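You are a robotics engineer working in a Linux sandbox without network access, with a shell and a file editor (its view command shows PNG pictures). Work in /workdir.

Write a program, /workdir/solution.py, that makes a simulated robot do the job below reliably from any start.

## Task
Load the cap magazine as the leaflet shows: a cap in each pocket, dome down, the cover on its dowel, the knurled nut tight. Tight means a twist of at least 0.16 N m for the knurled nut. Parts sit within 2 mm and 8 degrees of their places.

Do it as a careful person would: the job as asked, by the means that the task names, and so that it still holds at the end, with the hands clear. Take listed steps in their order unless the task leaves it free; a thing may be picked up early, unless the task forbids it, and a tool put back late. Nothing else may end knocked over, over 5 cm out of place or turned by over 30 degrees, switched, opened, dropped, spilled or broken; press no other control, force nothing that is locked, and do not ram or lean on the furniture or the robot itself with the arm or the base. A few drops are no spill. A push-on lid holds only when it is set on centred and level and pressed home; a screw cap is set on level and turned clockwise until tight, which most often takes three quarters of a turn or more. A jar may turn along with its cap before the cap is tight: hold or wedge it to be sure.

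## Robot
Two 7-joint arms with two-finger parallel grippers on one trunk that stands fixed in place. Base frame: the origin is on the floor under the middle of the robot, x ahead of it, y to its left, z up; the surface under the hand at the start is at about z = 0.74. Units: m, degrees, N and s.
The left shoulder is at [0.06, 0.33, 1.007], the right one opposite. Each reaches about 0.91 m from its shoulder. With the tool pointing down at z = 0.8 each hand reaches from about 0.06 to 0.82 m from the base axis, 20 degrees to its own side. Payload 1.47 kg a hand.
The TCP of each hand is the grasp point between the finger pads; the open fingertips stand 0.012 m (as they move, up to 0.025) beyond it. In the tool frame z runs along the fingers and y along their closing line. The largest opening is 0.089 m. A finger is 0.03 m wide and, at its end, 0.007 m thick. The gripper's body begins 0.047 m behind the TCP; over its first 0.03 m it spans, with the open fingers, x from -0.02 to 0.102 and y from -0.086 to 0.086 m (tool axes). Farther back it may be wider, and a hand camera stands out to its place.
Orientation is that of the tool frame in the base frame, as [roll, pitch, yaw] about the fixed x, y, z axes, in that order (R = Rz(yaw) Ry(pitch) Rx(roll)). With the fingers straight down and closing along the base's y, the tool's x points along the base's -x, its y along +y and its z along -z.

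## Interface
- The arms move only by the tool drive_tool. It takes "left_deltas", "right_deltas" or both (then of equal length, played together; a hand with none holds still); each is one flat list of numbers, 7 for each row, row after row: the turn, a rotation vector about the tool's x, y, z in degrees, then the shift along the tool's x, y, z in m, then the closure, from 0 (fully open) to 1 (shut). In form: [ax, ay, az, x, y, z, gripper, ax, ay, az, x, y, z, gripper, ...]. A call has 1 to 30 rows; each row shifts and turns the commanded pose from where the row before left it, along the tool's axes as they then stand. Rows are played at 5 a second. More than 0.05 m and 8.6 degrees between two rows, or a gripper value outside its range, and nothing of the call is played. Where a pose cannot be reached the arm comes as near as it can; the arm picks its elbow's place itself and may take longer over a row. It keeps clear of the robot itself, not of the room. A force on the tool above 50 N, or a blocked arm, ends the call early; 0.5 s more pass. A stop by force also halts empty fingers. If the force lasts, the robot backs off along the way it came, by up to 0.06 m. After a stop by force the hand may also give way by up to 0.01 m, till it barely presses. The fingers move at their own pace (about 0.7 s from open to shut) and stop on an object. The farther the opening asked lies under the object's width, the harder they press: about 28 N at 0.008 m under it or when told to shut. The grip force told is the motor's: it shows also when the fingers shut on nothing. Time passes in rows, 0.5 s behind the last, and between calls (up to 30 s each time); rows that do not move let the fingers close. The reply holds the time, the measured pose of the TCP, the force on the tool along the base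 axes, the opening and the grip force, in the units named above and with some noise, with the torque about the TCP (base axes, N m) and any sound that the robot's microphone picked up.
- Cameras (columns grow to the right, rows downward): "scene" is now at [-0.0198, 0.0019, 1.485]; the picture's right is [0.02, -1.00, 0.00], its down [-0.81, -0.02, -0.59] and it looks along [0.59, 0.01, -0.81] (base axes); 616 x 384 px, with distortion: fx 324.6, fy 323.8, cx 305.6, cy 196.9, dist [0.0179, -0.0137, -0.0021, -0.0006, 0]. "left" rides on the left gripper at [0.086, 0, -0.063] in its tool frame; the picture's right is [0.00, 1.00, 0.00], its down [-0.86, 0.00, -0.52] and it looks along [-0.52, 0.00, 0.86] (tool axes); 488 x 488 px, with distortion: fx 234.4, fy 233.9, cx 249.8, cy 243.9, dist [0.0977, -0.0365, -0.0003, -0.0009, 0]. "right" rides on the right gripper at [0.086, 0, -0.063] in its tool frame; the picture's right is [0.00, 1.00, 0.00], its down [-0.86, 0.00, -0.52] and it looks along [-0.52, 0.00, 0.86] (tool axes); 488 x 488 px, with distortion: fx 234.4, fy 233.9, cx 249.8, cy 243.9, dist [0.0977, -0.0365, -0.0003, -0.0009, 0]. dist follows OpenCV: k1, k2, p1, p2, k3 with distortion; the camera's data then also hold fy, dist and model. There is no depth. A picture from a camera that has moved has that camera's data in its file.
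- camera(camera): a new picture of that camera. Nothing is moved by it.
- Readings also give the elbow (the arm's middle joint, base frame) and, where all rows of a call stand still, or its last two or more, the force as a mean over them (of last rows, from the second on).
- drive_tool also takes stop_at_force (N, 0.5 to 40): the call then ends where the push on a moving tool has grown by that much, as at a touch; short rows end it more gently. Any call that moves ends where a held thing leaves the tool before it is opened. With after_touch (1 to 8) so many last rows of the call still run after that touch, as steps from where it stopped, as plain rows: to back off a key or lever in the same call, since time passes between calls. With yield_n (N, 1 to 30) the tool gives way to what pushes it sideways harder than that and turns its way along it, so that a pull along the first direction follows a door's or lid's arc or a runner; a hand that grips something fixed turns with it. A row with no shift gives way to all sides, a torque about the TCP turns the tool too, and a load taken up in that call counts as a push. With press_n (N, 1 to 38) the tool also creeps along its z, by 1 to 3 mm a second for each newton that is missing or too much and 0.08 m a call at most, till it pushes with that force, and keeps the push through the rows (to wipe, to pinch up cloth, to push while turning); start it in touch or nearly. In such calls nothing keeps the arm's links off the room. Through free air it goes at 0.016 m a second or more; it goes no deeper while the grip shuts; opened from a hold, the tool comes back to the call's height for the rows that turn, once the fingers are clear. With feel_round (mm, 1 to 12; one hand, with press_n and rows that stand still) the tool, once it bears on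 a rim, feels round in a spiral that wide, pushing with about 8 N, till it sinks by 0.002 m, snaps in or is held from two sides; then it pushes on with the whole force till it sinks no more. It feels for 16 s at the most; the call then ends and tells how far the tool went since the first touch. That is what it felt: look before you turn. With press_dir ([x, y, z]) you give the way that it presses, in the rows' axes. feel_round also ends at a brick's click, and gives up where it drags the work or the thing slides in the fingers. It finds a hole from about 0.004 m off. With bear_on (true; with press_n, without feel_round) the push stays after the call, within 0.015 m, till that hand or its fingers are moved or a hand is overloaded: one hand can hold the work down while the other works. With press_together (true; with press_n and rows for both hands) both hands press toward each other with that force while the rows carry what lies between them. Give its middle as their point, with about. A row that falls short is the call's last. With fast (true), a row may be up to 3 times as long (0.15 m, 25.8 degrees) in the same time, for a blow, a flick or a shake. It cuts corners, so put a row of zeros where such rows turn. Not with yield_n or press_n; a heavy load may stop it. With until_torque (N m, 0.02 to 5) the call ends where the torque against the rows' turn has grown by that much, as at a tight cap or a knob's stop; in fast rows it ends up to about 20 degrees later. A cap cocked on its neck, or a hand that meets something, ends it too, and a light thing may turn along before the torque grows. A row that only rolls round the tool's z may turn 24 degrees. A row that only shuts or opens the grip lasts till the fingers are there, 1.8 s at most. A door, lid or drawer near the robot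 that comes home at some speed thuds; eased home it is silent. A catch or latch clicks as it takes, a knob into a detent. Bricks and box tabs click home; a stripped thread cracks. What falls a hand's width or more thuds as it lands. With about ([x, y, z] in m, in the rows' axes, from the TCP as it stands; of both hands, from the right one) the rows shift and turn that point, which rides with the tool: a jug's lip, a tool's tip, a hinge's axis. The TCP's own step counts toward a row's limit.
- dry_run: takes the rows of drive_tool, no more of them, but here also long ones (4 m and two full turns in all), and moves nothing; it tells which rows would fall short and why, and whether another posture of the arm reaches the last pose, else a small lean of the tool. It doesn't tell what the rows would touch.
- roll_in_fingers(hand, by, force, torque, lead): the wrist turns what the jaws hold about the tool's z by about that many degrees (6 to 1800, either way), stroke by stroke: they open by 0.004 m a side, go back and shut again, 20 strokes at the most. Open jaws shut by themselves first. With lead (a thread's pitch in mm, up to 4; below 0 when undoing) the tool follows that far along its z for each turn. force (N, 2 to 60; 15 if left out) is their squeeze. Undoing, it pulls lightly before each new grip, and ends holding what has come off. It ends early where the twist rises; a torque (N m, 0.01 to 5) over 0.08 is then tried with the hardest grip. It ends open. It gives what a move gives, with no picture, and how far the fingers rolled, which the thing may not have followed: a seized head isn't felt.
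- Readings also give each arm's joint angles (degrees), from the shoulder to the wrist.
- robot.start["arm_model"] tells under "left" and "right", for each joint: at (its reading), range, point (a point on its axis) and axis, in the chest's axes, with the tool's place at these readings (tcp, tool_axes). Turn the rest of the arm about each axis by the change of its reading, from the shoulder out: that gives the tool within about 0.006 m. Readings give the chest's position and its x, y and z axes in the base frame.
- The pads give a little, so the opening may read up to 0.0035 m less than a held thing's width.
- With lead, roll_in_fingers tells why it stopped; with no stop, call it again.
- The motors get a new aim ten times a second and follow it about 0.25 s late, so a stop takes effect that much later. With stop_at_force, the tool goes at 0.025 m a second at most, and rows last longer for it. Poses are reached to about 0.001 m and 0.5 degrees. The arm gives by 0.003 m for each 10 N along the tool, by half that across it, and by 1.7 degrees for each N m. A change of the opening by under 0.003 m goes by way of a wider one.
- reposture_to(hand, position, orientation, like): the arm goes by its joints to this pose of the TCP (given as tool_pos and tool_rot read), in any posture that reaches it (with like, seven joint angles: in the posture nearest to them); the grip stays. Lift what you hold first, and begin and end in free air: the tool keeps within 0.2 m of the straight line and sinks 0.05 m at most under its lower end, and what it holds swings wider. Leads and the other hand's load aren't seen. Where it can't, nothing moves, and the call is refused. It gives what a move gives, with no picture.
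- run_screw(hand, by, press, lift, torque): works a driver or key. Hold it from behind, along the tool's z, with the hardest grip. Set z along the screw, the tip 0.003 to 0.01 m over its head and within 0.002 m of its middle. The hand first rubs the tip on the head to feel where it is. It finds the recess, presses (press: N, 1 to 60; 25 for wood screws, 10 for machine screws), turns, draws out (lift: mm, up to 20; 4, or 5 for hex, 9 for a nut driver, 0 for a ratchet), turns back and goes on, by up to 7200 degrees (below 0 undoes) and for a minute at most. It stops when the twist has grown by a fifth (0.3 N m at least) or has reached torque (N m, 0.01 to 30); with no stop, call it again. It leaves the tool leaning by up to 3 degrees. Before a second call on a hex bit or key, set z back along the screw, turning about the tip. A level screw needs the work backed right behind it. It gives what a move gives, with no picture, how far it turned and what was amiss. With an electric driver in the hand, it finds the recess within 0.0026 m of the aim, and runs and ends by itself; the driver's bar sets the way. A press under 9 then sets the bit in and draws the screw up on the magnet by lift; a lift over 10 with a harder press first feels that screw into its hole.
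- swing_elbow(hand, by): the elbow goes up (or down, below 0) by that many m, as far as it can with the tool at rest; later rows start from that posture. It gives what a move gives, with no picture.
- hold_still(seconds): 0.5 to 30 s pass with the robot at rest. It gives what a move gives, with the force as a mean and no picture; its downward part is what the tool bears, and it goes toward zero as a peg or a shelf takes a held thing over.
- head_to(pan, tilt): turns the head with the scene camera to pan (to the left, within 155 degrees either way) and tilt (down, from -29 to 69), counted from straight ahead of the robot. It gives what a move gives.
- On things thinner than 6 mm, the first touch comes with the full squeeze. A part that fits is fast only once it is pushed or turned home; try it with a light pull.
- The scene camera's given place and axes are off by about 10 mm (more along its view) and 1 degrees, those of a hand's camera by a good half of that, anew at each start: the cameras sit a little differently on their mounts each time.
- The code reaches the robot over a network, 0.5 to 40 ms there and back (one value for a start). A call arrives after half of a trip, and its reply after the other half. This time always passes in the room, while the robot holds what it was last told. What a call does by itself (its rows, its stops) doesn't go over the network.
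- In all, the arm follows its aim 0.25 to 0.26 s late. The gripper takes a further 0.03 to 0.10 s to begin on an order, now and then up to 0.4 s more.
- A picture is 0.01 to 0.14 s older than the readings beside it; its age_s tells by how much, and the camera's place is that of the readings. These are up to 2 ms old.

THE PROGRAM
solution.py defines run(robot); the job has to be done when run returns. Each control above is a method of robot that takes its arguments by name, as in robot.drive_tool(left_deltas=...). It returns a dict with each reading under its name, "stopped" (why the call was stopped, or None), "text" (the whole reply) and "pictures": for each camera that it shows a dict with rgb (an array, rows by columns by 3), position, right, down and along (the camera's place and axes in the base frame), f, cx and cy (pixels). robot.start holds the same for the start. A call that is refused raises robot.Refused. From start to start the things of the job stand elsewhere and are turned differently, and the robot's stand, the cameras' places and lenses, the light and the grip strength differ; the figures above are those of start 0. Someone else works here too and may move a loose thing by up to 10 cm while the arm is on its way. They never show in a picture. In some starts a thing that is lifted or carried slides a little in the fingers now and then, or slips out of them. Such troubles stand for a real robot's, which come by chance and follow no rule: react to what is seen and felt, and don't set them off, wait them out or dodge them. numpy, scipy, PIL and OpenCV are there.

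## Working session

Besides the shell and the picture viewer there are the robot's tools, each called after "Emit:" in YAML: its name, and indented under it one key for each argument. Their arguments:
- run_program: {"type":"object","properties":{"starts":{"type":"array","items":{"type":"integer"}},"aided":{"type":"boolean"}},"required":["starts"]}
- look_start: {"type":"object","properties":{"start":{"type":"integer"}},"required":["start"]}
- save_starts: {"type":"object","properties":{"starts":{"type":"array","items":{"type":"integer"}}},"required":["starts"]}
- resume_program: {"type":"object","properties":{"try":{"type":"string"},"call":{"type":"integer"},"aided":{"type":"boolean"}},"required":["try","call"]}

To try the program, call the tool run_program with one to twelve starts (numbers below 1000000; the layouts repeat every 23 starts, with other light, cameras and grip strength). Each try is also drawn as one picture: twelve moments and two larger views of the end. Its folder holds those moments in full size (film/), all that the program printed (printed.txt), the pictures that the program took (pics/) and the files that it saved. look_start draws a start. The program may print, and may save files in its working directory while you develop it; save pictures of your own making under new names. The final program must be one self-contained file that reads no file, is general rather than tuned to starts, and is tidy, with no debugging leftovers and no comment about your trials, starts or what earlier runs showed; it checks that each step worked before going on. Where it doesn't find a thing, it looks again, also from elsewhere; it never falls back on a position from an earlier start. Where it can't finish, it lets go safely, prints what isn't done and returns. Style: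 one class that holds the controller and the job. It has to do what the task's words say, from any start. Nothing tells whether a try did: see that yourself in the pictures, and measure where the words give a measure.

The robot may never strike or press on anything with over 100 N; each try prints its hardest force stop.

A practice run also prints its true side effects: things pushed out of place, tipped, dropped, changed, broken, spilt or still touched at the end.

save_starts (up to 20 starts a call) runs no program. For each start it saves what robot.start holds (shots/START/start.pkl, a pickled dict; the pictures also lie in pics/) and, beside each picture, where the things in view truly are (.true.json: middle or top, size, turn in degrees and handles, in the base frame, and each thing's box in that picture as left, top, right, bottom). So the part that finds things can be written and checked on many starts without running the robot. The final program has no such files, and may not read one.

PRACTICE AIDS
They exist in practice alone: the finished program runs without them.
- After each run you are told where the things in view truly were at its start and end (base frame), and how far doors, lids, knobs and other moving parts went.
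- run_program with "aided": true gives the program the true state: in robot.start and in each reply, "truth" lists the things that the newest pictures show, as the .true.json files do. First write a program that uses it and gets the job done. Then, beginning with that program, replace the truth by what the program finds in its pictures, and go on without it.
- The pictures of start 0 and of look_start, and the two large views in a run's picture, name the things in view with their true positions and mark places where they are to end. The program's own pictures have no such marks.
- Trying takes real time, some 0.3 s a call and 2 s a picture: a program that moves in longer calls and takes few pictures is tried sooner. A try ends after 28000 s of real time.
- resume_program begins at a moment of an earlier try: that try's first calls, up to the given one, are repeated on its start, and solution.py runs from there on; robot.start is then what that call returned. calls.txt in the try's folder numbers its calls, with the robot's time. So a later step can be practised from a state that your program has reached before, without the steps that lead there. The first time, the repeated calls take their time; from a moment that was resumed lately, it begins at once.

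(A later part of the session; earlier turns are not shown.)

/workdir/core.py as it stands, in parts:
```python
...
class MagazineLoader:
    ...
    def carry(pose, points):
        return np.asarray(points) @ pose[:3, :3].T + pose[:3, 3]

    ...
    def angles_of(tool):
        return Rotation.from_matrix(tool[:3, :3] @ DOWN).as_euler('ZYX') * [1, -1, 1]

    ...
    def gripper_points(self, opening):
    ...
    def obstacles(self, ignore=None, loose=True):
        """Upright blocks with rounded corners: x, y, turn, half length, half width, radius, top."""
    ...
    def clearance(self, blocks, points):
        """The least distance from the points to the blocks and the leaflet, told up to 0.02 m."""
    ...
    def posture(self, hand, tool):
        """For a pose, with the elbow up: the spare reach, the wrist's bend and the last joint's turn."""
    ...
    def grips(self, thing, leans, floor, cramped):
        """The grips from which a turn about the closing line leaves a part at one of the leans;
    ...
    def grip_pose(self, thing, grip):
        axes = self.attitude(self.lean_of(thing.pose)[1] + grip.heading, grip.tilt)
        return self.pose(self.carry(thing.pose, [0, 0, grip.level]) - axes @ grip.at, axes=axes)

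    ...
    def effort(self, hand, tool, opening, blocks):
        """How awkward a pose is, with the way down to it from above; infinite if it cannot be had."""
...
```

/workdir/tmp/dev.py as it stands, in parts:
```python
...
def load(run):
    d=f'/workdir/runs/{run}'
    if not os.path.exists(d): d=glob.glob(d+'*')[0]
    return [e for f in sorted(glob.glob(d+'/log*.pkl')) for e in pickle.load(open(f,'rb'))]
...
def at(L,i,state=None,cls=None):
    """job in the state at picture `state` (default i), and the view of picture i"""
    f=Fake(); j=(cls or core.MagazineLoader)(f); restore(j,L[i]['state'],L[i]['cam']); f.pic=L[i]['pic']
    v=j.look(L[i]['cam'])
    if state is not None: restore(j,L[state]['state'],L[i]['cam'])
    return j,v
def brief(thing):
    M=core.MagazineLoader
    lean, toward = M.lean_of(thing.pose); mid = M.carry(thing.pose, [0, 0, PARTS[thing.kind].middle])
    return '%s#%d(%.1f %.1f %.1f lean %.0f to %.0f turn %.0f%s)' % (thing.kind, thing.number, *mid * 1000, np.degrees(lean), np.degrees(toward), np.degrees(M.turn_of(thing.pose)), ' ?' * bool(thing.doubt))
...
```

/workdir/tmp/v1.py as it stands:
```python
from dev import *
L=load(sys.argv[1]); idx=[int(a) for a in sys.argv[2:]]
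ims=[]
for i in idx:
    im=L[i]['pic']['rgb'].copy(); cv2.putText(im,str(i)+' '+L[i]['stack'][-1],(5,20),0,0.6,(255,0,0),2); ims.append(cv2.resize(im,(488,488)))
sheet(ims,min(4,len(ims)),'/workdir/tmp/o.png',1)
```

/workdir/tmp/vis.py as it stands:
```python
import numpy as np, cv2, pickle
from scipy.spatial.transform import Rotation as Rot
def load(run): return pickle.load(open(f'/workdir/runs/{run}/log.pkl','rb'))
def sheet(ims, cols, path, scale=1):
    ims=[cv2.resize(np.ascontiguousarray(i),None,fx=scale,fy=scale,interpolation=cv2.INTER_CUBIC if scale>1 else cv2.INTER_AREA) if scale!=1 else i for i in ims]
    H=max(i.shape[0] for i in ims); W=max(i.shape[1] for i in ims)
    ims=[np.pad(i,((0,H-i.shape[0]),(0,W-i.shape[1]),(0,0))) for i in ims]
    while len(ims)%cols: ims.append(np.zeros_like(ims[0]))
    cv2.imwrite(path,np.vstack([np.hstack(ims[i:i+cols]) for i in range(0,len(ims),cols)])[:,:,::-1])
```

Emit:
run_program:
  starts: [0,1,2,4,5,7,8,10,14,15]
  aided: true

```text
start 0: the program ran to its end; ended at 3694 s after 2823 calls; force stops 0; side effects: none; picture: runs/018_start0/film.png
truly, at the start (base frame, m): blue rotor middle [0.369, 0.114, 0.755], turned -70.0 degrees; clear cover middle [0.525, 0.392, 0.748], turned -71.0 degrees; domed copper cap middle [0.346, -0.231, 0.751], turned 30.0 degrees; domed copper cap middle [0.613, -0.398, 0.751], turned 72.0 degrees; domed copper cap middle [0.422, -0.237, 0.751], turned -102.0 degrees; domed copper cap middle [0.724, -0.133, 0.751], turned 107.0 degrees; domed copper cap middle [0.582, 0.125, 0.751], turned 38.0 degrees; domed copper cap middle [0.438, -0.023, 0.751], turned 162.0 degrees; domed copper cap middle [0.66, -0.267, 0.751], turned -2.0 degrees; domed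 copper cap middle [0.393, -0.134, 0.751], turned -1.0 degrees; knurled nut middle [0.756, 0.016, 0.749], turned -54.0 degrees
truly, at the end (base frame, m): blue rotor middle [0.575, 0.0, 0.789], turned -90.0 degrees; clear cover middle [0.525, 0.392, 0.748], turned -71.0 degrees; domed copper cap middle [0.399, -0.118, 0.752], turned -146.0 degrees; domed copper cap middle [0.59, 0.036, 0.785], turned 59.0 degrees; domed copper cap middle [0.365, -0.274, 0.748], turned -67.0 degrees; domed copper cap middle [0.59, -0.036, 0.785], turned 125.0 degrees; domed copper cap middle [0.596, 0.149, 0.748], turned -16.0 degrees; domed copper cap middle [0.634, -0.057, 0.76], turned 150.0 degrees; domed copper cap middle [0.611, -0.014, 0.785], turned 75.0 degrees; domed copper cap middle [0.611, 0.015, 0.786], turned 35.0 degrees; knurled nut middle [0.756, 0.016, 0.749], turned -54.0 degrees
Not done (too many tries went wrong): 5 cap, 1 cover, 1 nut
real 6543 pics 327

start 1: the program ran to its end; ended at 1095 s after 646 calls; force stops 0; side effects: none; picture: runs/018_start1/film.png
truly, at the start (base frame, m): blue rotor middle [0.499, 0.008, 0.755], turned 30.0 degrees; clear cover middle [0.564, 0.343, 0.748], turned -112.0 degrees; domed copper cap middle [0.748, -0.402, 0.751], turned -101.0 degrees; domed copper cap middle [0.46, -0.327, 0.751], turned -28.0 degrees; domed copper cap middle [0.755, -0.013, 0.751], turned 42.0 degrees; domed copper cap middle [0.644, -0.437, 0.751], turned 75.0 degrees; domed copper cap middle [0.766, -0.169, 0.751], turned 92.0 degrees; domed copper cap middle [0.518, -0.156, 0.751], turned 46.0 degrees; domed copper cap middle [0.477, -0.127, 0.751], turned -155.0 degrees; domed copper cap middle [0.713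, -0.203, 0.751], turned 75.0 degrees; knurled nut middle [0.613, 0.068, 0.749], turned -145.0 degrees
truly, at the end (base frame, m): blue rotor middle [0.625, -0.05, 0.789], turned 90.0 degrees; clear cover middle [0.636, -0.05, 0.812], turned -90.0 degrees; domed copper cap middle [0.64, -0.014, 0.785], turned -116.0 degrees; domed copper cap middle [0.61, -0.086, 0.785], turned -136.0 degrees; domed copper cap middle [0.661, -0.035, 0.785], turned 140.0 degrees; domed copper cap middle [0.589, -0.064, 0.785], turned 91.0 degrees; domed copper cap middle [0.61, -0.014, 0.785], turned 64.0 degrees; domed copper cap middle [0.589, -0.035, 0.785], turned -167.0 degrees; domed copper cap middle [0.661, -0.065, 0.785], turned -129.0 degrees; domed copper cap middle [0.64, -0.086, 0.785], turned 82.0 degrees; knurled nut middle [0.625, -0.05, 0.829], turned 152.0 degrees
real 1250 pics 139

start 2: the program ran to its end; ended at 933 s after 585 calls; force stops 0; side effects: none; picture: runs/018_start2/film.png
truly, at the start (base frame, m): blue rotor middle [0.608, 0.306, 0.755], turned -143.0 degrees; clear cover middle [0.559, 0.519, 0.748], turned -117.0 degrees; domed copper cap middle [0.583, -0.34, 0.751], turned -1.0 degrees; domed copper cap middle [0.7, 0.069, 0.751], turned -122.0 degrees; domed copper cap middle [0.447, 0.017, 0.751], turned 144.0 degrees; domed copper cap middle [0.391, -0.221, 0.751], turned -70.0 degrees; domed copper cap middle [0.606, 0.2, 0.751], turned 121.0 degrees; domed copper cap middle [0.41, 0.06, 0.751], turned -113.0 degrees; domed copper cap middle [0.738, 0.078, 0.751], turned -123.0 degrees; domed copper cap middle [0.456, -0.051, 0.751], turned -77.0 degrees; knurled nut middle [0.713, 0.213, 0.749], turned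 16.0 degrees
truly, at the end (base frame, m): blue rotor middle [0.575, 0.05, 0.789], turned -90.0 degrees; clear cover middle [0.586, 0.05, 0.812], turned -90.0 degrees; domed copper cap middle [0.56, 0.086, 0.785], turned -2.0 degrees; domed copper cap middle [0.611, 0.065, 0.785], turned -179.0 degrees; domed copper cap middle [0.59, 0.014, 0.785], turned 135.0 degrees; domed copper cap middle [0.56, 0.014, 0.785], turned -96.0 degrees; domed copper cap middle [0.539, 0.035, 0.785], turned -103.0 degrees; domed copper cap middle [0.611, 0.036, 0.786], turned -107.0 degrees; domed copper cap middle [0.59, 0.086, 0.785], turned -128.0 degrees; domed copper cap middle [0.539, 0.065, 0.785], turned -48.0 degrees; knurled nut middle [0.575, 0.05, 0.829], turned 32.0 degrees
real 1093 pics 113

start 4: the program ran to its end; ended at 1289 s after 839 calls; force stops 0; side effects: none; picture: runs/018_start4/film.png
truly, at the start (base frame, m): blue rotor middle [0.566, 0.213, 0.755], turned -77.0 degrees; clear cover middle [0.692, 0.388, 0.748], turned 144.0 degrees; domed copper cap middle [0.45, 0.136, 0.751], turned -119.0 degrees; domed copper cap middle [0.647, -0.276, 0.751], turned 98.0 degrees; domed copper cap middle [0.379, -0.165, 0.751], turned 9.0 degrees; domed copper cap middle [0.457, 0.017, 0.751], turned 95.0 degrees; domed copper cap middle [0.714, -0.061, 0.751], turned -20.0 degrees; domed copper cap middle [0.524, -0.384, 0.751], turned -10.0 degrees; domed copper cap middle [0.704, -0.012, 0.751], turned 83.0 degrees; domed copper cap middle [0.676, -0.332, 0.751], turned 167.0 degrees; knurled nut middle [0.667, -0.151, 0.749], turned 67.0 degrees
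truly, at the end (base frame, m): blue rotor middle [0.575, 0.05, 0.789], turned -90.0 degrees; clear cover middle [0.585, 0.05, 0.812], turned -90.0 degrees; domed copper cap middle [0.611, 0.065, 0.785], turned -146.0 degrees; domed copper cap middle [0.59, 0.014, 0.785], turned 134.0 degrees; domed copper cap middle [0.611, 0.035, 0.785], turned 40.0 degrees; domed copper cap middle [0.539, 0.035, 0.785], turned -84.0 degrees; domed copper cap middle [0.56, 0.014, 0.785], turned 11.0 degrees; domed copper cap middle [0.539, 0.065, 0.785], turned -133.0 degrees; domed copper cap middle [0.59, 0.086, 0.785], turned 108.0 degrees; domed copper cap middle [0.56, 0.086, 0.786], turned -10.0 degrees; knurled nut middle [0.575, 0.05, 0.829], turned 88.0 degrees
real 1515 pics 151

start 5: the program ran to its end; ended at 922 s after 542 calls; force stops 0; side effects: none; picture: runs/018_start5/film.png
truly, at the start (base frame, m): blue rotor middle [0.5, 0.131, 0.755], turned 149.0 degrees; clear cover middle [0.691, 0.315, 0.748], turned 14.0 degrees; domed copper cap middle [0.456, 0.0, 0.751], turned 179.0 degrees; domed copper cap middle [0.438, -0.238, 0.751], turned -157.0 degrees; domed copper cap middle [0.813, -0.025, 0.751], turned -60.0 degrees; domed copper cap middle [0.48, -0.158, 0.751], turned -132.0 degrees; domed copper cap middle [0.778, -0.085, 0.751], turned -107.0 degrees; domed copper cap middle [0.75, -0.194, 0.751], turned -22.0 degrees; domed copper cap middle [0.637, -0.398, 0.751], turned 169.0 degrees; domed copper cap middle [0.533, -0.124, 0.751], turned -61.0 degrees; knurled nut middle [0.569, 0.362, 0.749], turned 168.0 degrees
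truly, at the end (base frame, m): blue rotor middle [0.625, -0.05, 0.789], turned 90.0 degrees; clear cover middle [0.635, -0.05, 0.812], turned -90.0 degrees; domed copper cap middle [0.61, -0.014, 0.785], turned 57.0 degrees; domed copper cap middle [0.661, -0.035, 0.785], turned 135.0 degrees; domed copper cap middle [0.61, -0.086, 0.785], turned 57.0 degrees; domed copper cap middle [0.64, -0.086, 0.785], turned -100.0 degrees; domed copper cap middle [0.64, -0.014, 0.785], turned -83.0 degrees; domed copper cap middle [0.589, -0.065, 0.785], turned 49.0 degrees; domed copper cap middle [0.661, -0.064, 0.785], turned -4.0 degrees; knurled nut middle [0.625, -0.05, 0.829], turned 131.0 degrees
real 1099 pics 106

start 7: the program ran to its end; ended at 872 s after 508 calls; force stops 0; side effects: none; picture: runs/018_start7/film.png
truly, at the start (base frame, m): blue rotor middle [0.446, 0.049, 0.755], turned 65.0 degrees; clear cover middle [0.658, 0.295, 0.748], turned -24.0 degrees; domed copper cap middle [0.698, -0.268, 0.751], turned -19.0 degrees; domed copper cap middle [0.434, -0.375, 0.751], turned 122.0 degrees; domed copper cap middle [0.523, -0.49, 0.751], turned 175.0 degrees; domed copper cap middle [0.716, -0.195, 0.751], turned 46.0 degrees; domed copper cap middle [0.734, -0.039, 0.751], turned -87.0 degrees; domed copper cap middle [0.554, 0.037, 0.751], turned 64.0 degrees; domed copper cap middle [0.703, -0.147, 0.751], turned -172.0 degrees; domed copper cap middle [0.488, -0.199, 0.751], turned -84.0 degrees; knurled nut middle [0.587, 0.087, 0.749], turned 128.0 degrees
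truly, at the end (base frame, m): blue rotor middle [0.575, -0.1, 0.789], turned 90.0 degrees; clear cover middle [0.586, -0.1, 0.812], turned -90.0 degrees; domed copper cap middle [0.59, -0.136, 0.785], turned -52.0 degrees; domed copper cap middle [0.611, -0.085, 0.785], turned 67.0 degrees; domed copper cap middle [0.539, -0.115, 0.785], turned 143.0 degrees; domed copper cap middle [0.539, -0.085, 0.785], turned 74.0 degrees; domed copper cap middle [0.611, -0.115, 0.785], turned -172.0 degrees; domed copper cap middle [0.56, -0.136, 0.785], turned -39.0 degrees; domed copper cap middle [0.59, -0.064, 0.785], turned -147.0 degrees; knurled nut middle [0.575, -0.1, 0.829], turned 119.0 degrees
real 1012 pics 106

start 8: the program ran to its end; ended at 1053 s after 637 calls; force stops 0; side effects: none; picture: runs/018_start8/film.png
truly, at the start (base frame, m): blue rotor middle [0.622, 0.166, 0.755], turned -109.0 degrees; clear cover middle [0.672, 0.356, 0.748], turned -79.0 degrees; domed copper cap middle [0.38, -0.241, 0.751], turned 127.0 degrees; domed copper cap middle [0.781, 0.044, 0.751], turned 6.0 degrees; domed copper cap middle [0.77, -0.345, 0.751], turned -7.0 degrees; domed copper cap middle [0.636, -0.166, 0.751], turned 60.0 degrees; domed copper cap middle [0.472, 0.058, 0.751], turned 98.0 degrees; domed copper cap middle [0.522, -0.2, 0.751], turned -100.0 degrees; domed copper cap middle [0.601, -0.397, 0.751], turned 101.0 degrees; domed copper cap middle [0.514, -0.075, 0.751], turned -53.0 degrees; knurled nut middle [0.734, -0.138, 0.749], turned 172.0 degrees
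truly, at the end (base frame, m): blue rotor middle [0.625, -0.05, 0.789], turned -90.0 degrees; clear cover middle [0.635, -0.05, 0.812], turned -90.0 degrees; domed copper cap middle [0.661, -0.065, 0.785], turned 161.0 degrees; domed copper cap middle [0.64, -0.014, 0.785], turned -16.0 degrees; domed copper cap middle [0.61, -0.086, 0.786], turned -32.0 degrees; domed copper cap middle [0.64, -0.086, 0.785], turned 98.0 degrees; domed copper cap middle [0.661, -0.035, 0.785], turned -9.0 degrees; domed copper cap middle [0.589, -0.065, 0.785], turned 97.0 degrees; domed copper cap middle [0.589, -0.035, 0.786], turned -73.0 degrees; domed copper cap middle [0.61, -0.014, 0.785], turned -155.0 degrees; knurled nut middle [0.625, -0.05, 0.829], turned -147.0 degrees
real 1263 pics 132

start 10: the program ran to its end; ended at 779 s after 462 calls; force stops 0; side effects: none; picture: runs/018_start10/film.png
truly, at the start (base frame, m): blue rotor middle [0.453, -0.099, 0.755], turned -153.0 degrees; clear cover middle [0.63, 0.214, 0.748], turned 7.0 degrees; domed copper cap middle [0.454, -0.289, 0.751], turned -157.0 degrees; domed copper cap middle [0.69, -0.27, 0.751], turned 42.0 degrees; domed copper cap middle [0.526, -0.218, 0.751], turned 84.0 degrees; domed copper cap middle [0.788, -0.182, 0.751], turned 128.0 degrees; domed copper cap middle [0.752, -0.341, 0.751], turned -106.0 degrees; domed copper cap middle [0.46, -0.429, 0.751], turned -16.0 degrees; domed copper cap middle [0.518, -0.421, 0.751], turned 26.0 degrees; domed copper cap middle [0.481, -0.237, 0.751], turned 149.0 degrees; knurled nut middle [0.759, -0.029, 0.749], turned -168.0 degrees
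truly, at the end (base frame, m): blue rotor middle [0.625, -0.1, 0.789], turned -89.0 degrees; clear cover middle [0.636, -0.1, 0.812], turned -90.0 degrees; domed copper cap middle [0.661, -0.085, 0.785], turned -146.0 degrees; domed copper cap middle [0.661, -0.115, 0.785], turned -168.0 degrees; knurled nut middle [0.625, -0.1, 0.829], turned 168.0 degrees
real 925 pics 99

start 14: the program ran to its end; ended at 3075 s after 2747 calls; force stops 0; side effects: none; picture: runs/018_start14/film.png
truly, at the start (base frame, m): blue rotor middle [0.602, 0.09, 0.755], turned -118.0 degrees; clear cover middle [0.656, 0.381, 0.748], turned 140.0 degrees; domed copper cap middle [0.66, -0.316, 0.751], turned 9.0 degrees; domed copper cap middle [0.454, -0.016, 0.751], turned -171.0 degrees; domed copper cap middle [0.768, -0.218, 0.751], turned 149.0 degrees; domed copper cap middle [0.733, -0.122, 0.751], turned 131.0 degrees; domed copper cap middle [0.673, -0.209, 0.751], turned -10.0 degrees; domed copper cap middle [0.378, -0.194, 0.751], turned 104.0 degrees; domed copper cap middle [0.751, -0.065, 0.751], turned 151.0 degrees; domed copper cap middle [0.742, -0.416, 0.751], turned 178.0 degrees; knurled nut middle [0.446, -0.162, 0.749], turned -142.0 degrees
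truly, at the end (base frame, m): blue rotor middle [0.575, -0.1, 0.789], turned -90.0 degrees; clear cover middle [0.585, -0.099, 0.812], turned -90.0 degrees; domed copper cap middle [0.611, -0.115, 0.785], turned 71.0 degrees; domed copper cap middle [0.56, -0.136, 0.785], turned 30.0 degrees; domed copper cap middle [0.611, -0.085, 0.785], turned -114.0 degrees; domed copper cap middle [0.59, -0.064, 0.785], turned 101.0 degrees; domed copper cap middle [0.539, -0.115, 0.785], turned -125.0 degrees; domed copper cap middle [0.56, -0.064, 0.785], turned 107.0 degrees; domed copper cap middle [0.59, -0.136, 0.785], turned 127.0 degrees; domed copper cap middle [0.539, -0.085, 0.785], turned -107.0 degrees; knurled nut middle [0.45, -0.152, 0.752], turned -156.0 degrees
Not done (too many tries went wrong): 1 nut
real 3734 pics 350

start 15: the program ran to its end; ended at 1012 s after 620 calls; force stops 0; side effects: none; picture: runs/018_start15/film.png
truly, at the start (base frame, m): blue rotor middle [0.626, 0.198, 0.755], turned 107.0 degrees; clear cover middle [0.627, 0.446, 0.748], turned -69.0 degrees; domed copper cap middle [0.53, -0.083, 0.751], turned -85.0 degrees; domed copper cap middle [0.436, -0.1, 0.751], turned -150.0 degrees; domed copper cap middle [0.721, -0.25, 0.751], turned 165.0 degrees; domed copper cap middle [0.426, -0.23, 0.751], turned 105.0 degrees; domed copper cap middle [0.367, -0.118, 0.751], turned 148.0 degrees; domed copper cap middle [0.467, -0.138, 0.751], turned 80.0 degrees; domed copper cap middle [0.508, 0.072, 0.751], turned -36.0 degrees; domed copper cap middle [0.775, -0.093, 0.751], turned -154.0 degrees; knurled nut middle [0.817, 0.022, 0.749], turned 21.0 degrees
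truly, at the end (base frame, m): blue rotor middle [0.625, 0.0, 0.789], turned 90.0 degrees; clear cover middle [0.635, 0.0, 0.812], turned -90.0 degrees; domed copper cap middle [0.61, 0.036, 0.785], turned -57.0 degrees; domed copper cap middle [0.589, -0.015, 0.785], turned 54.0 degrees; domed copper cap middle [0.61, -0.036, 0.785], turned 41.0 degrees; domed copper cap middle [0.661, 0.015, 0.785], turned 147.0 degrees; domed copper cap middle [0.661, -0.015, 0.785], turned 104.0 degrees; domed copper cap middle [0.64, 0.036, 0.785], turned -29.0 degrees; domed copper cap middle [0.64, -0.036, 0.785], turned -143.0 degrees; knurled nut middle [0.625, 0.0, 0.829], turned 44.0 degrees
real 1229 pics 110
```

```bash
cd /workdir; f(){ cut -c1-175 runs/$1/notes.txt | grep -v " hold \| sits \|calib\| put_in \|things\|tray\|measure\|reply"; }; f 018_start0 | sed -n 1,48p; echo; f 018_start14 | grep -n "nut" | sed -n 1,14p
```

```text
51 23 89.6 plan rotor#10(369.6 113.6 752.3 lean 0 to 0 turn 20) left [-30.   0.   0.] at [ 0.    -0.    19.772] span 0.028 play 0.012 -> rotor [ 0.575 -0.   ] cost 0.9 cpu 0.4
76 27 120.5 plan cap#1(583.4 122.6 752.3 lean 0 to 0 turn 0) left [0. 0. 0.] at [ 0.    -0.    23.241] span 0.016 play 0.012 -> 1 [0.59  0.036] cost 1.1 cpu 0.4
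89 29 136.3 DROPPED ON PURPOSE cap [25.97   3.89  98.027]
91 29 138.1 PUT FAILED 1 [ 11.134 -32.361  61.427] 0.0
94 30 141.6 update new ['cap#12(600.4 4.9 800.3 lean 0 to 0 turn 0 ?)'] gone []
102 34 155.0 orient cap#12(600.3 4.6 799.9 lean 0 to 0 turn 13 ?) 0.86
102 34 155.0 plan cap#12(600.3 4.6 799.9 lean 0 to 0 turn 13) left [15. 12. 12.] at [-4.5   -0.    25.491] span 0.016 play 0.012 -> 1 [0.59  0.036] cost 2.9 cpu 0.4
112 36 172.8 DROPPED ON PURPOSE cap [20.572 62.496 74.434]
114 36 174.8 PUT FAILED 1 [ 5.736 26.145 37.89 ] 0.0001
117 37 178.3 update new ['cap#13(603.4 120.0 752.3 lean 0 to 0 turn 0 ?)'] gone []
125 41 191.1 orient cap#13(603.2 120.6 748.3 lean 90 to -96 turn -6 ?) 0.99
125 41 191.1 plan cap#2(726.1 -135.1 752.3 lean 0 to 0 turn 0) right [15.  0.  0.] at [ 0.    -0.    23.241] span 0.016 play 0.012 -> 6 [ 0.59  -0.037] cost 2.2 cpu 0.3
148 45 224.2 plan cap#3(661.7 -270.5 752.3 lean 0 to 0 turn 0) right [0. 0. 0.] at [ 0.    -0.    23.241] span 0.016 play 0.012 -> 7 [ 0.611 -0.015] cost 1.0 cpu 0.3
170 49 248.9 plan cap#4(436.2 -24.0 752.3 lean 0 to 0 turn 0) right [45.  0.  0.] at [ 0.     0.    23.241] span 0.016 play 0.012 -> 1 [0.59  0.036] cost 1.0 cpu 0.5
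186 51 267.5 DROPPED ON PURPOSE cap [ 73.074 -31.998  80.95 ]
188 51 269.3 PUT FAILED 1 [ 58.038 -68.349  44.45 ] 0.0
191 52 273.4 update new ['cap#14(633.2 -57.8 762.3 lean 0 to 0 turn 0 ?)'] gone []
199 56 288.1 orient cap#14(633.4 -57.5 758.6 lean 90 to -121 turn -31 ?) 0.97
199 56 288.1 plan cap#5(390.7 -135.9 752.3 lean 0 to 0 turn 0) right [30.  0.  0.] at [ 0.     0.    23.241] span 0.016 play 0.012 -> 1 [0.59  0.036] cost 1.0 cpu 0.6
213 58 308.6 DROPPED ON PURPOSE cap [-28.132  23.097  94.105]
215 58 310.6 PUT FAILED 1 [-43.211 -13.49   57.006] 0.0
218 59 314.9 update new ['cap#15(536.0 11.2 800.3 lean 0 to 0 turn 0 ?)'] gone []
226 63 329.6 orient cap#15(537.3 12.2 793.6 lean 36 to -129 turn -16 ?) 0.94
226 63 329.6 plan cap#15(537.3 12.2 793.6 lean 36 to -129 turn -16) left [-129.    0.   36.] at [-11.5    -0.     25.491] span 0.016 play 0.012 -> 0 [0.611 0.015] cost 2.9 cpu
251 67 369.6 NOT SEATED 0 [-0.187 -0.237  3.197 -0.002] 0.61
258 70 382.3 orient cap#15(608.6 16.3 787.4 lean 18 to -31 turn 75 ?) 0.68
258 70 382.3 plan cap#15(608.6 16.3 787.4 lean 18 to -31 turn 75) left [-31.   0.  18.] at [-6.5    0.    25.991] span 0.016 play 0.005 -> 1 [0.59  0.036] cost 9.2 cpu 0.1
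263 72 391.6 PICK FAILED cap#15(609.6 16.3 787.2 lean 18 to -43 turn 63) 0.0202
263 72 391.6 plan cap#15(609.6 16.3 787.2 lean 18 to -43 turn 63) right [137.  22.   4.] at [-7.     0.    27.491] span 0.016 play 0.012 -> 1 [0.59  0.036] cost 8.3 cpu 0.1
267 73 404.5 PICK FAILED cap#15(608.3 16.5 787.2 lean 18 to -31 turn 74) 0.0887
267 73 404.5 plan cap#7(611.0 -400.2 752.3 lean 0 to 0 turn 0) right [0. 0. 0.] at [ 0.    -0.    23.241] span 0.016 play 0.012 -> 1 [0.59  0.036] cost 1.0 cpu 0.4
287 77 431.3 plan cap#8(420.6 -239.8 752.3 lean 0 to 0 turn 0) right [15.  0.  0.] at [ 0.    -0.    23.241] span 0.016 play 0.012 -> 0 [0.611 0.015] cost 1.0 cpu 0.4
316 80 518.6 PUT FAILED 0 [ 0.23   0.997 14.507] 0.0158
325 80 530.3 put_down cap#8(440.4 -240.0 752.3 lean 0 to 0 turn -2)
325 80 530.3 plan cap#8(440.4 -240.0 752.3 lean 0 to 0 turn -2) right [15.  0. -0.] at [ 0.    -0.    23.241] span 0.016 play 0.012 -> 0 [0.611 0.015] cost 1.0 cpu 0.4
351 83 617.4 PUT FAILED 0 [-2.327 -1.483 15.54 ] 0.0158
361 83 629.7 put_down cap#8(440.0 -239.5 752.3 lean 0 to 0 turn -4)
361 83 629.7 plan cap#8(440.0 -239.5 752.3 lean 0 to 0 turn -4) right [15.  0. -0.] at [ 0.     0.    23.241] span 0.016 play 0.012 -> 0 [0.611 0.015] cost 1.0 cpu 0.5
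390 86 713.0 PUT FAILED 0 [-11.871   5.083  11.461] 0.0159
400 86 725.6 put_down cap#8(440.8 -240.6 752.3 lean 0 to 0 turn -5)
400 86 725.6 plan cap#8(440.8 -240.6 752.3 lean 0 to 0 turn -5) right [15.  0.  0.] at [ 0.     0.    23.241] span 0.016 play 0.012 -> 0 [0.611 0.015] cost 1.0 cpu 0.4
430 89 798.7 PUT FAILED 0 [  1.17  -13.768  10.495] 0.0156
440 89 811.0 put_down cap#8(439.9 -239.7 752.3 lean 0 to 0 turn -7)
440 89 811.0 plan cap#8(439.9 -239.7 752.3 lean 0 to 0 turn -7) right [15.  0.  0.] at [ 0.     0.    23.241] span 0.016 play 0.012 -> 0 [0.611 0.015] cost 1.0 cpu 0.4
472 92 890.8 PUT FAILED 0 [-3.963  7.997 13.466] 0.0155
481 92 902.2 put_down cap#8(439.4 -240.1 752.3 lean 0 to 0 turn -9)
481 92 902.2 plan cap#8(439.4 -240.1 752.3 lean 0 to 0 turn -9) right [15.  0.  0.] at [ 0.    -0.    23.241] span 0.016 play 0.012 -> 0 [0.611 0.015] cost 1.0 cpu 0.5
510 95 963.0 PUT FAILED 0 [ 0.648  1.073 15.299] 0.0157

265:2718 341 3023.6 plan nut#8(448.2 -163.5 750.7 lean 0 to 0 turn 0) right [-15.   0.   0.] at [ 0.    -0.    17.672] span 0.03 play 0.012 -> nut [ 0.575 -0.1  ] cost 1.3 cpu 0.6
266:2729 343 3044.0 PUT FAILED nut [-129.149  -61.596  -55.754] 0.0
267:2732 344 3047.9 update new ['nut#18(451.1 -150.2 750.7 lean 0 to 0 turn 0 ?)'] gone []
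268:2740 348 3059.9 orient nut#18(450.5 -151.3 753.7 lean 42 to 66 turn -4 ?) 0.68
269:2740 348 3059.9 plan nut#18(450.5 -151.3 753.7 lean 42 to 66 turn -4) right [ 66. -12.  30.] at [-4.5   -0.    18.422] span 0.03 play 0.012 -> bench [ 0.44 -0.16] cost 1.8 cpu
270:2745 350 3069.9 PICK FAILED nut#18(450.0 -150.9 753.6 lean 42 to 55 turn -16) 0.0415
```

```bash
cd /workdir; f(){ cut -c1-175 runs/$1/notes.txt | grep -v " hold \| sits \|calib\| put_in \|things\|tray\|measure\|reply"; }; f 018_start14 | sed -n 22,48p;  f 018_start14 | sed -n 255,264p; cd tmp; python3 v1.py 018_start0 63 64 65 66 67 68 69 79
```

```text
302 69 408.4 plan cap#12(487.8 31.1 748.7 lean 90 to -49 turn -139) right [41.  0.  0.] at [ 0.    -0.    18.943] span 0.023 play 0.012 -> bench [0.48 0.04] cost 0.8 cpu 0.1
324 71 430.4 put_down cap#12(488.4 31.2 748.7 lean 90 to -49 turn -139)
324 71 430.4 plan cap#12(488.4 31.2 748.7 lean 90 to -49 turn -139) right [41.  0.  0.] at [ 0.    -0.    18.943] span 0.023 play 0.012 -> bench [0.48 0.04] cost 0.8 cpu 0.1
348 73 454.1 put_down cap#12(487.6 30.8 748.7 lean 90 to -49 turn -139)
348 73 454.1 plan cap#12(487.6 30.8 748.7 lean 90 to -49 turn -139) right [41.  0.  0.] at [ 0.    -0.    18.943] span 0.023 play 0.012 -> bench [0.48 0.04] cost 0.8 cpu 0.1
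370 75 476.4 put_down cap#12(488.0 31.4 748.7 lean 90 to -49 turn -139)
370 75 476.4 plan cap#12(488.0 31.4 748.7 lean 90 to -49 turn -139) right [41.  0.  0.] at [ 0.    -0.    18.943] span 0.023 play 0.012 -> bench [0.48 0.04] cost 0.8 cpu 0.1
392 77 499.3 put_down cap#12(488.1 30.7 748.7 lean 90 to -49 turn -139)
392 77 499.3 plan cap#12(488.1 30.7 748.7 lean 90 to -49 turn -139) right [41.  0.  0.] at [ 0.    -0.    18.943] span 0.023 play 0.012 -> bench [0.48 0.04] cost 0.8 cpu 0.1
414 79 521.6 put_down cap#12(488.7 31.5 748.7 lean 90 to -49 turn -139)
414 79 521.6 plan cap#12(488.7 31.5 748.7 lean 90 to -49 turn -139) right [41.  0.  0.] at [ 0.    -0.    18.943] span 0.023 play 0.012 -> bench [0.48 0.04] cost 0.8 cpu 0.1
433 81 541.5 put_down cap#12(488.0 30.8 748.7 lean 90 to -49 turn -139)
433 81 541.5 plan cap#12(488.0 30.8 748.7 lean 90 to -49 turn -139) right [41.  0.  0.] at [ 0.    -0.    18.943] span 0.023 play 0.012 -> bench [0.48 0.04] cost 0.8 cpu 0.1
458 83 565.8 put_down cap#12(488.0 31.3 748.7 lean 90 to -49 turn -139)
458 83 565.8 plan cap#12(488.0 31.3 748.7 lean 90 to -49 turn -139) right [41.  0.  0.] at [ 0.    -0.    18.943] span 0.023 play 0.012 -> bench [0.48 0.04] cost 0.8 cpu 0.1
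479 85 587.3 put_down cap#12(488.6 31.2 748.7 lean 90 to -49 turn -139)
479 85 587.3 plan cap#12(488.6 31.2 748.7 lean 90 to -49 turn -139) right [41.  0.  0.] at [ 0.    -0.    18.943] span 0.023 play 0.012 -> bench [0.48 0.04] cost 0.8 cpu 0.1
503 87 610.5 put_down cap#12(487.8 31.7 748.7 lean 90 to -48 turn -139)
503 87 610.5 plan cap#12(487.8 31.7 748.7 lean 90 to -48 turn -139) right [42.  0.  0.] at [ 0.    -0.    18.943] span 0.023 play 0.012 -> bench [0.48 0.04] cost 0.8 cpu 0.1
519 90 627.5 update new ['cap#14(499.1 32.8 752.7 lean 0 to 0 turn 0 ?)'] gone []
527 94 639.6 orient cap#14(499.4 33.5 748.7 lean 90 to -47 turn 43 ?) 0.99
527 94 639.6 plan cap#13(540.9 -166.7 759.0 lean 90 to -14 turn -104) left [-104.   12.   12.] at [-5.     0.    20.193] span 0.023 play 0.012 -> bench [ 0.44 -0.08] cost 9.2 
535 96 659.7 PICK FAILED cap#13(540.3 -162.4 759.2 lean 90 to -12 turn -102) 0.035
535 96 659.7 plan cap#13(540.3 -162.4 759.2 lean 90 to -12 turn -102) right [-102.   12.   12.] at [-12.5     0.     23.693] span 0.023 play 0.012 -> bench [0.44 0.  ] cost 4.
558 98 698.6 put_down cap#13(432.7 8.6 748.7 lean 90 to 131 turn 41)
558 98 698.6 plan cap#13(432.7 8.6 748.7 lean 90 to 131 turn 41) right [131. -25.  65.] at [-0.5    0.    24.741] span 0.016 play 0.012 -> bench [0.44 0.  ] cost 2.9 cpu 0.1
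581 100 729.8 put_down cap#13(440.4 -0.2 752.7 lean 0 to 0 turn -54)
2615 318 2863.8 update new ['cap#16(336.6 -46.7 752.7 lean 0 to 0 turn 0 ?)'] gone []
2623 322 2876.2 orient cap#16(335.5 -47.4 748.7 lean 90 to 110 turn 20 ?) 1.0
2623 322 2876.2 plan cap#16(335.5 -47.4 748.7 lean 90 to 110 turn 20) right [110. -25.  65.] at [-0.5    0.    24.741] span 0.016 play 0.012 -> bench [ 0.36 -0.04] cost 2.9 cp
2643 324 2907.8 put_down cap#16(360.1 -40.4 752.7 lean 0 to 0 turn -116)
2643 324 2907.8 plan cap#16(360.1 -40.4 752.7 lean 0 to 0 turn -116) right [45.  0.  0.] at [ 0.     0.    23.241] span 0.016 play 0.012 -> 4 [ 0.539 -0.115] cost 1.0 cpu 0.4
2667 329 2938.2 plan cover#11(662.7 391.2 750.7 lean 0 to 0 turn -130) left [-75.   0.   0.] at [ 0.    -0.    20.665] span 0.034 play 0.012 -> cover [ 0.575 -0.1  ] cost 1.6 
2681 331 2961.9 PUT FAILED cover [ 29.412 162.107  15.248] 0.0003
2684 332 2966.0 update new ['cover#17(619.9 161.1 750.7 lean 0 to 0 turn -63 ?)'] gone []
2692 336 2981.6 orient cover#17(619.7 159.3 749.7 lean 0 to 0 turn -63 ?) 0.94
2696 337 2992.1 plan cover#17(619.7 159.3 749.7 lean 0 to 0 turn -63) left [-60.   0.  -0.] at [ 0.    -0.    20.665] span 0.034 play 0.012 -> cover [ 0.575 -0.1  ] cost 1.4 c
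```

View /workdir/tmp/o.png

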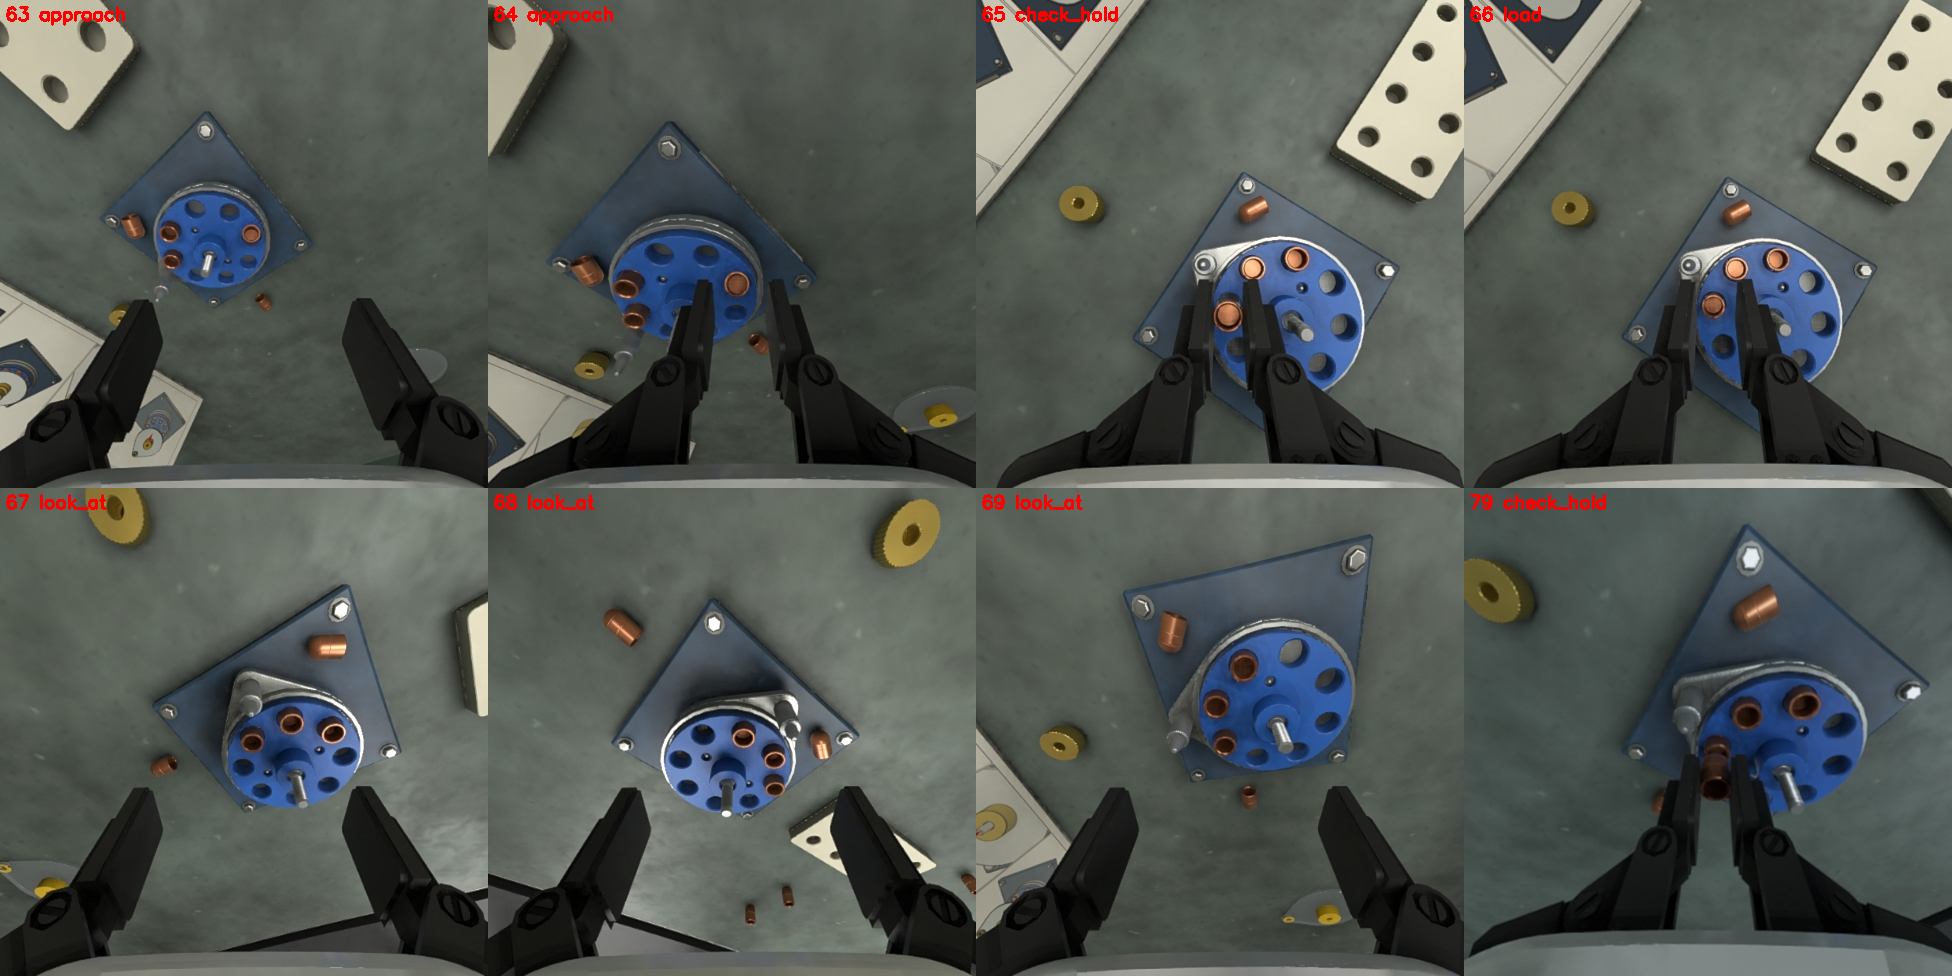

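```bash
cd /workdir/tmp; cat > d1.py <<'EOF'
from dev import *
from functools import partial
L=load('018_start14'); j,v=at(L,69); thing=j.loose[12]; print(brief(thing),[brief(t) for t in j.loose.values()])
blocks=j.obstacles(thing)
for g in j.grips(thing,(0,),core.FINGER_GAP,False):
    for h in core.HANDS:
        tool=j.grip_pose(thing,g); pts=j.carry(tool,j.gripper_points(g.span+.012))
        print(h,np.degrees(j.angles_of(tool)).round(),np.array(j.posture(h,tool))*[1,57.3,57.3],j.clearance(blocks,pts),j.effort(h,tool,g.span+.012,blocks))
EOF
python3 d1.py; cd ..;  f(){ cut -c1-175 runs/$1/notes.txt | grep  "FAILED\|NOT\|CLAIM\|SEARCH\|NO PLAN\|gone \['" | grep -v "PUT FAILED.* 0.000*[01]*$"; }; for s in 1 2 4 5 7 8 10 15; do echo == $s; f 018_start$s; done
```

```text
cap#12(487.8 31.1 748.7 lean 90 to -49 turn -139) ['nut#8(443.2 -162.8 750.7 lean 0 to 0 turn 0)', 'cover#11(662.7 391.2 750.7 lean 0 to 0 turn -130)', 'cap#12(487.8 31.1 748.7 lean 90 to -49 turn -139)', 'cap#13(540.0 -163.6 759.0 lean 90 to -14 turn -104)']
left [-49. -25.   0.] [ 0.081 77.478 -9.327] -0.01790448673511358 inf
right [-49. -25.   0.] [  0.145  51.904 -57.555] -0.01790448673511358 inf
left [131.  65.   0.] [ -0.081 136.014 168.123] -0.029731842748038525 inf
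right [131.  65.   0.] [  0.082  86.291 141.873] -0.029731842748038525 inf
== 1
80 29 133.8 PICK FAILED cap#2(757.5 -14.7 752.5 lean 0 to 0 turn 0 ?) 0.0277
150 48 237.9 PUT FAILED 7 [-54.559  24.901  70.332] 0.0
174 55 281.1 PUT FAILED 7 [-47.122 -63.859  38.523] 0.0
223 66 346.1 PUT FAILED 1 [-132.756 -184.438   19.701] 0.0
274 77 417.3 PUT FAILED 0 [-121.942    7.06    38.111] 0.0
323 88 490.1 PUT DOWN FAILED cap#13(766.5 -144.6 748.4 lean 90 to 25 turn -65)
== 2
136 37 187.0 PUT FAILED 6 [13.261 34.436 55.076] 0.0
262 63 351.3 PUT FAILED 5 [ 90.336 -19.868  39.905] 0.0002
309 74 419.9 PICK FAILED cap#13(584.3 -79.7 751.3 lean 180 to 0 turn -125 ?) 0.0276
395 85 537.2 PUT FAILED 2 [-30.282 -36.403  37.558] 0.0
400 87 543.2 update new [] gone ['cap#15(528.5 49.3 800.3 lean 0 to 0 turn 0 ?)']
== 4
108 33 166.9 PUT FAILED 6 [-55.463 109.59   37.9  ] 0.0
140 40 216.2 PUT FAILED 0 [ -11.666 -102.608   38.057] 0.0
165 47 261.3 PUT FAILED 6 [ -5.182 -27.443  38.09 ] 0.0
210 58 325.8 PUT FAILED 7 [ -87.285 -397.672   -1.589] 0.0
341 83 514.0 PICK FAILED cap#13(583.3 -81.6 748.4 lean 90 to -1 turn 89) 0.0891
346 84 527.4 PICK FAILED cap#13(583.9 -82.5 748.4 lean 90 to -12 turn 78) 0.0889
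733 131 991.9 PUT DOWN FAILED cap#13(583.8 -81.8 748.4 lean 90 to -11 turn 79)
== 5
183 48 254.0 PUT FAILED 0 [23.263 -4.021 55.912] 0.0002
212 55 307.9 PUT FAILED 0 [-80.224  29.376  38.413] 0.0002
== 7
88 29 137.6 PUT FAILED 1 [   3.435 -103.941   37.994] 0.0
142 43 226.8 PUT FAILED 6 [  2.082 -62.968  37.122] 0.0
186 54 286.7 PUT FAILED 7 [-67.617  41.196  55.217] 0.0002
== 8
115 33 171.6 PUT FAILED 6 [30.286 12.742 44.102] 0.0002
137 40 207.8 PUT FAILED 6 [-5.447 -0.332 37.803] 0.0
161 47 243.2 PUT FAILED 6 [-4.448 54.272 66.725] 0.0
177 54 270.3 PICK FAILED cap#14(649.7 -48.5 795.2 lean 90 to -14 turn 76) 0.0275
212 58 313.6 PUT FAILED 6 [-67.085 -21.671  39.247] 0.0
240 65 355.0 PUT FAILED 6 [ -7.449 -38.707  39.549] 0.0002
262 72 388.6 PUT FAILED 6 [-259.928 -154.13    -8.292] 0.0
278 79 415.1 PICK FAILED cap#10(472.1 59.4 752.0 lean 0 to 0 turn 0 ?) 0.0284
== 10
112 33 168.4 PUT FAILED 1 [-38.379 -46.952  62.435] 0.0
148 45 225.0 CLAIMED 0
185 51 269.9 PUT FAILED 7 [-58.89   33.814  55.949] 0.0
209 58 307.1 PUT FAILED 7 [ -1.525 -64.56   37.722] 0.0
334 82 466.1 PICK FAILED cap#15(478.4 -228.7 748.2 lean 90 to 81 turn -9) 0.0888
== 15
115 33 176.9 PUT FAILED 7 [-10.005  27.534  62.216] 0.0003
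```

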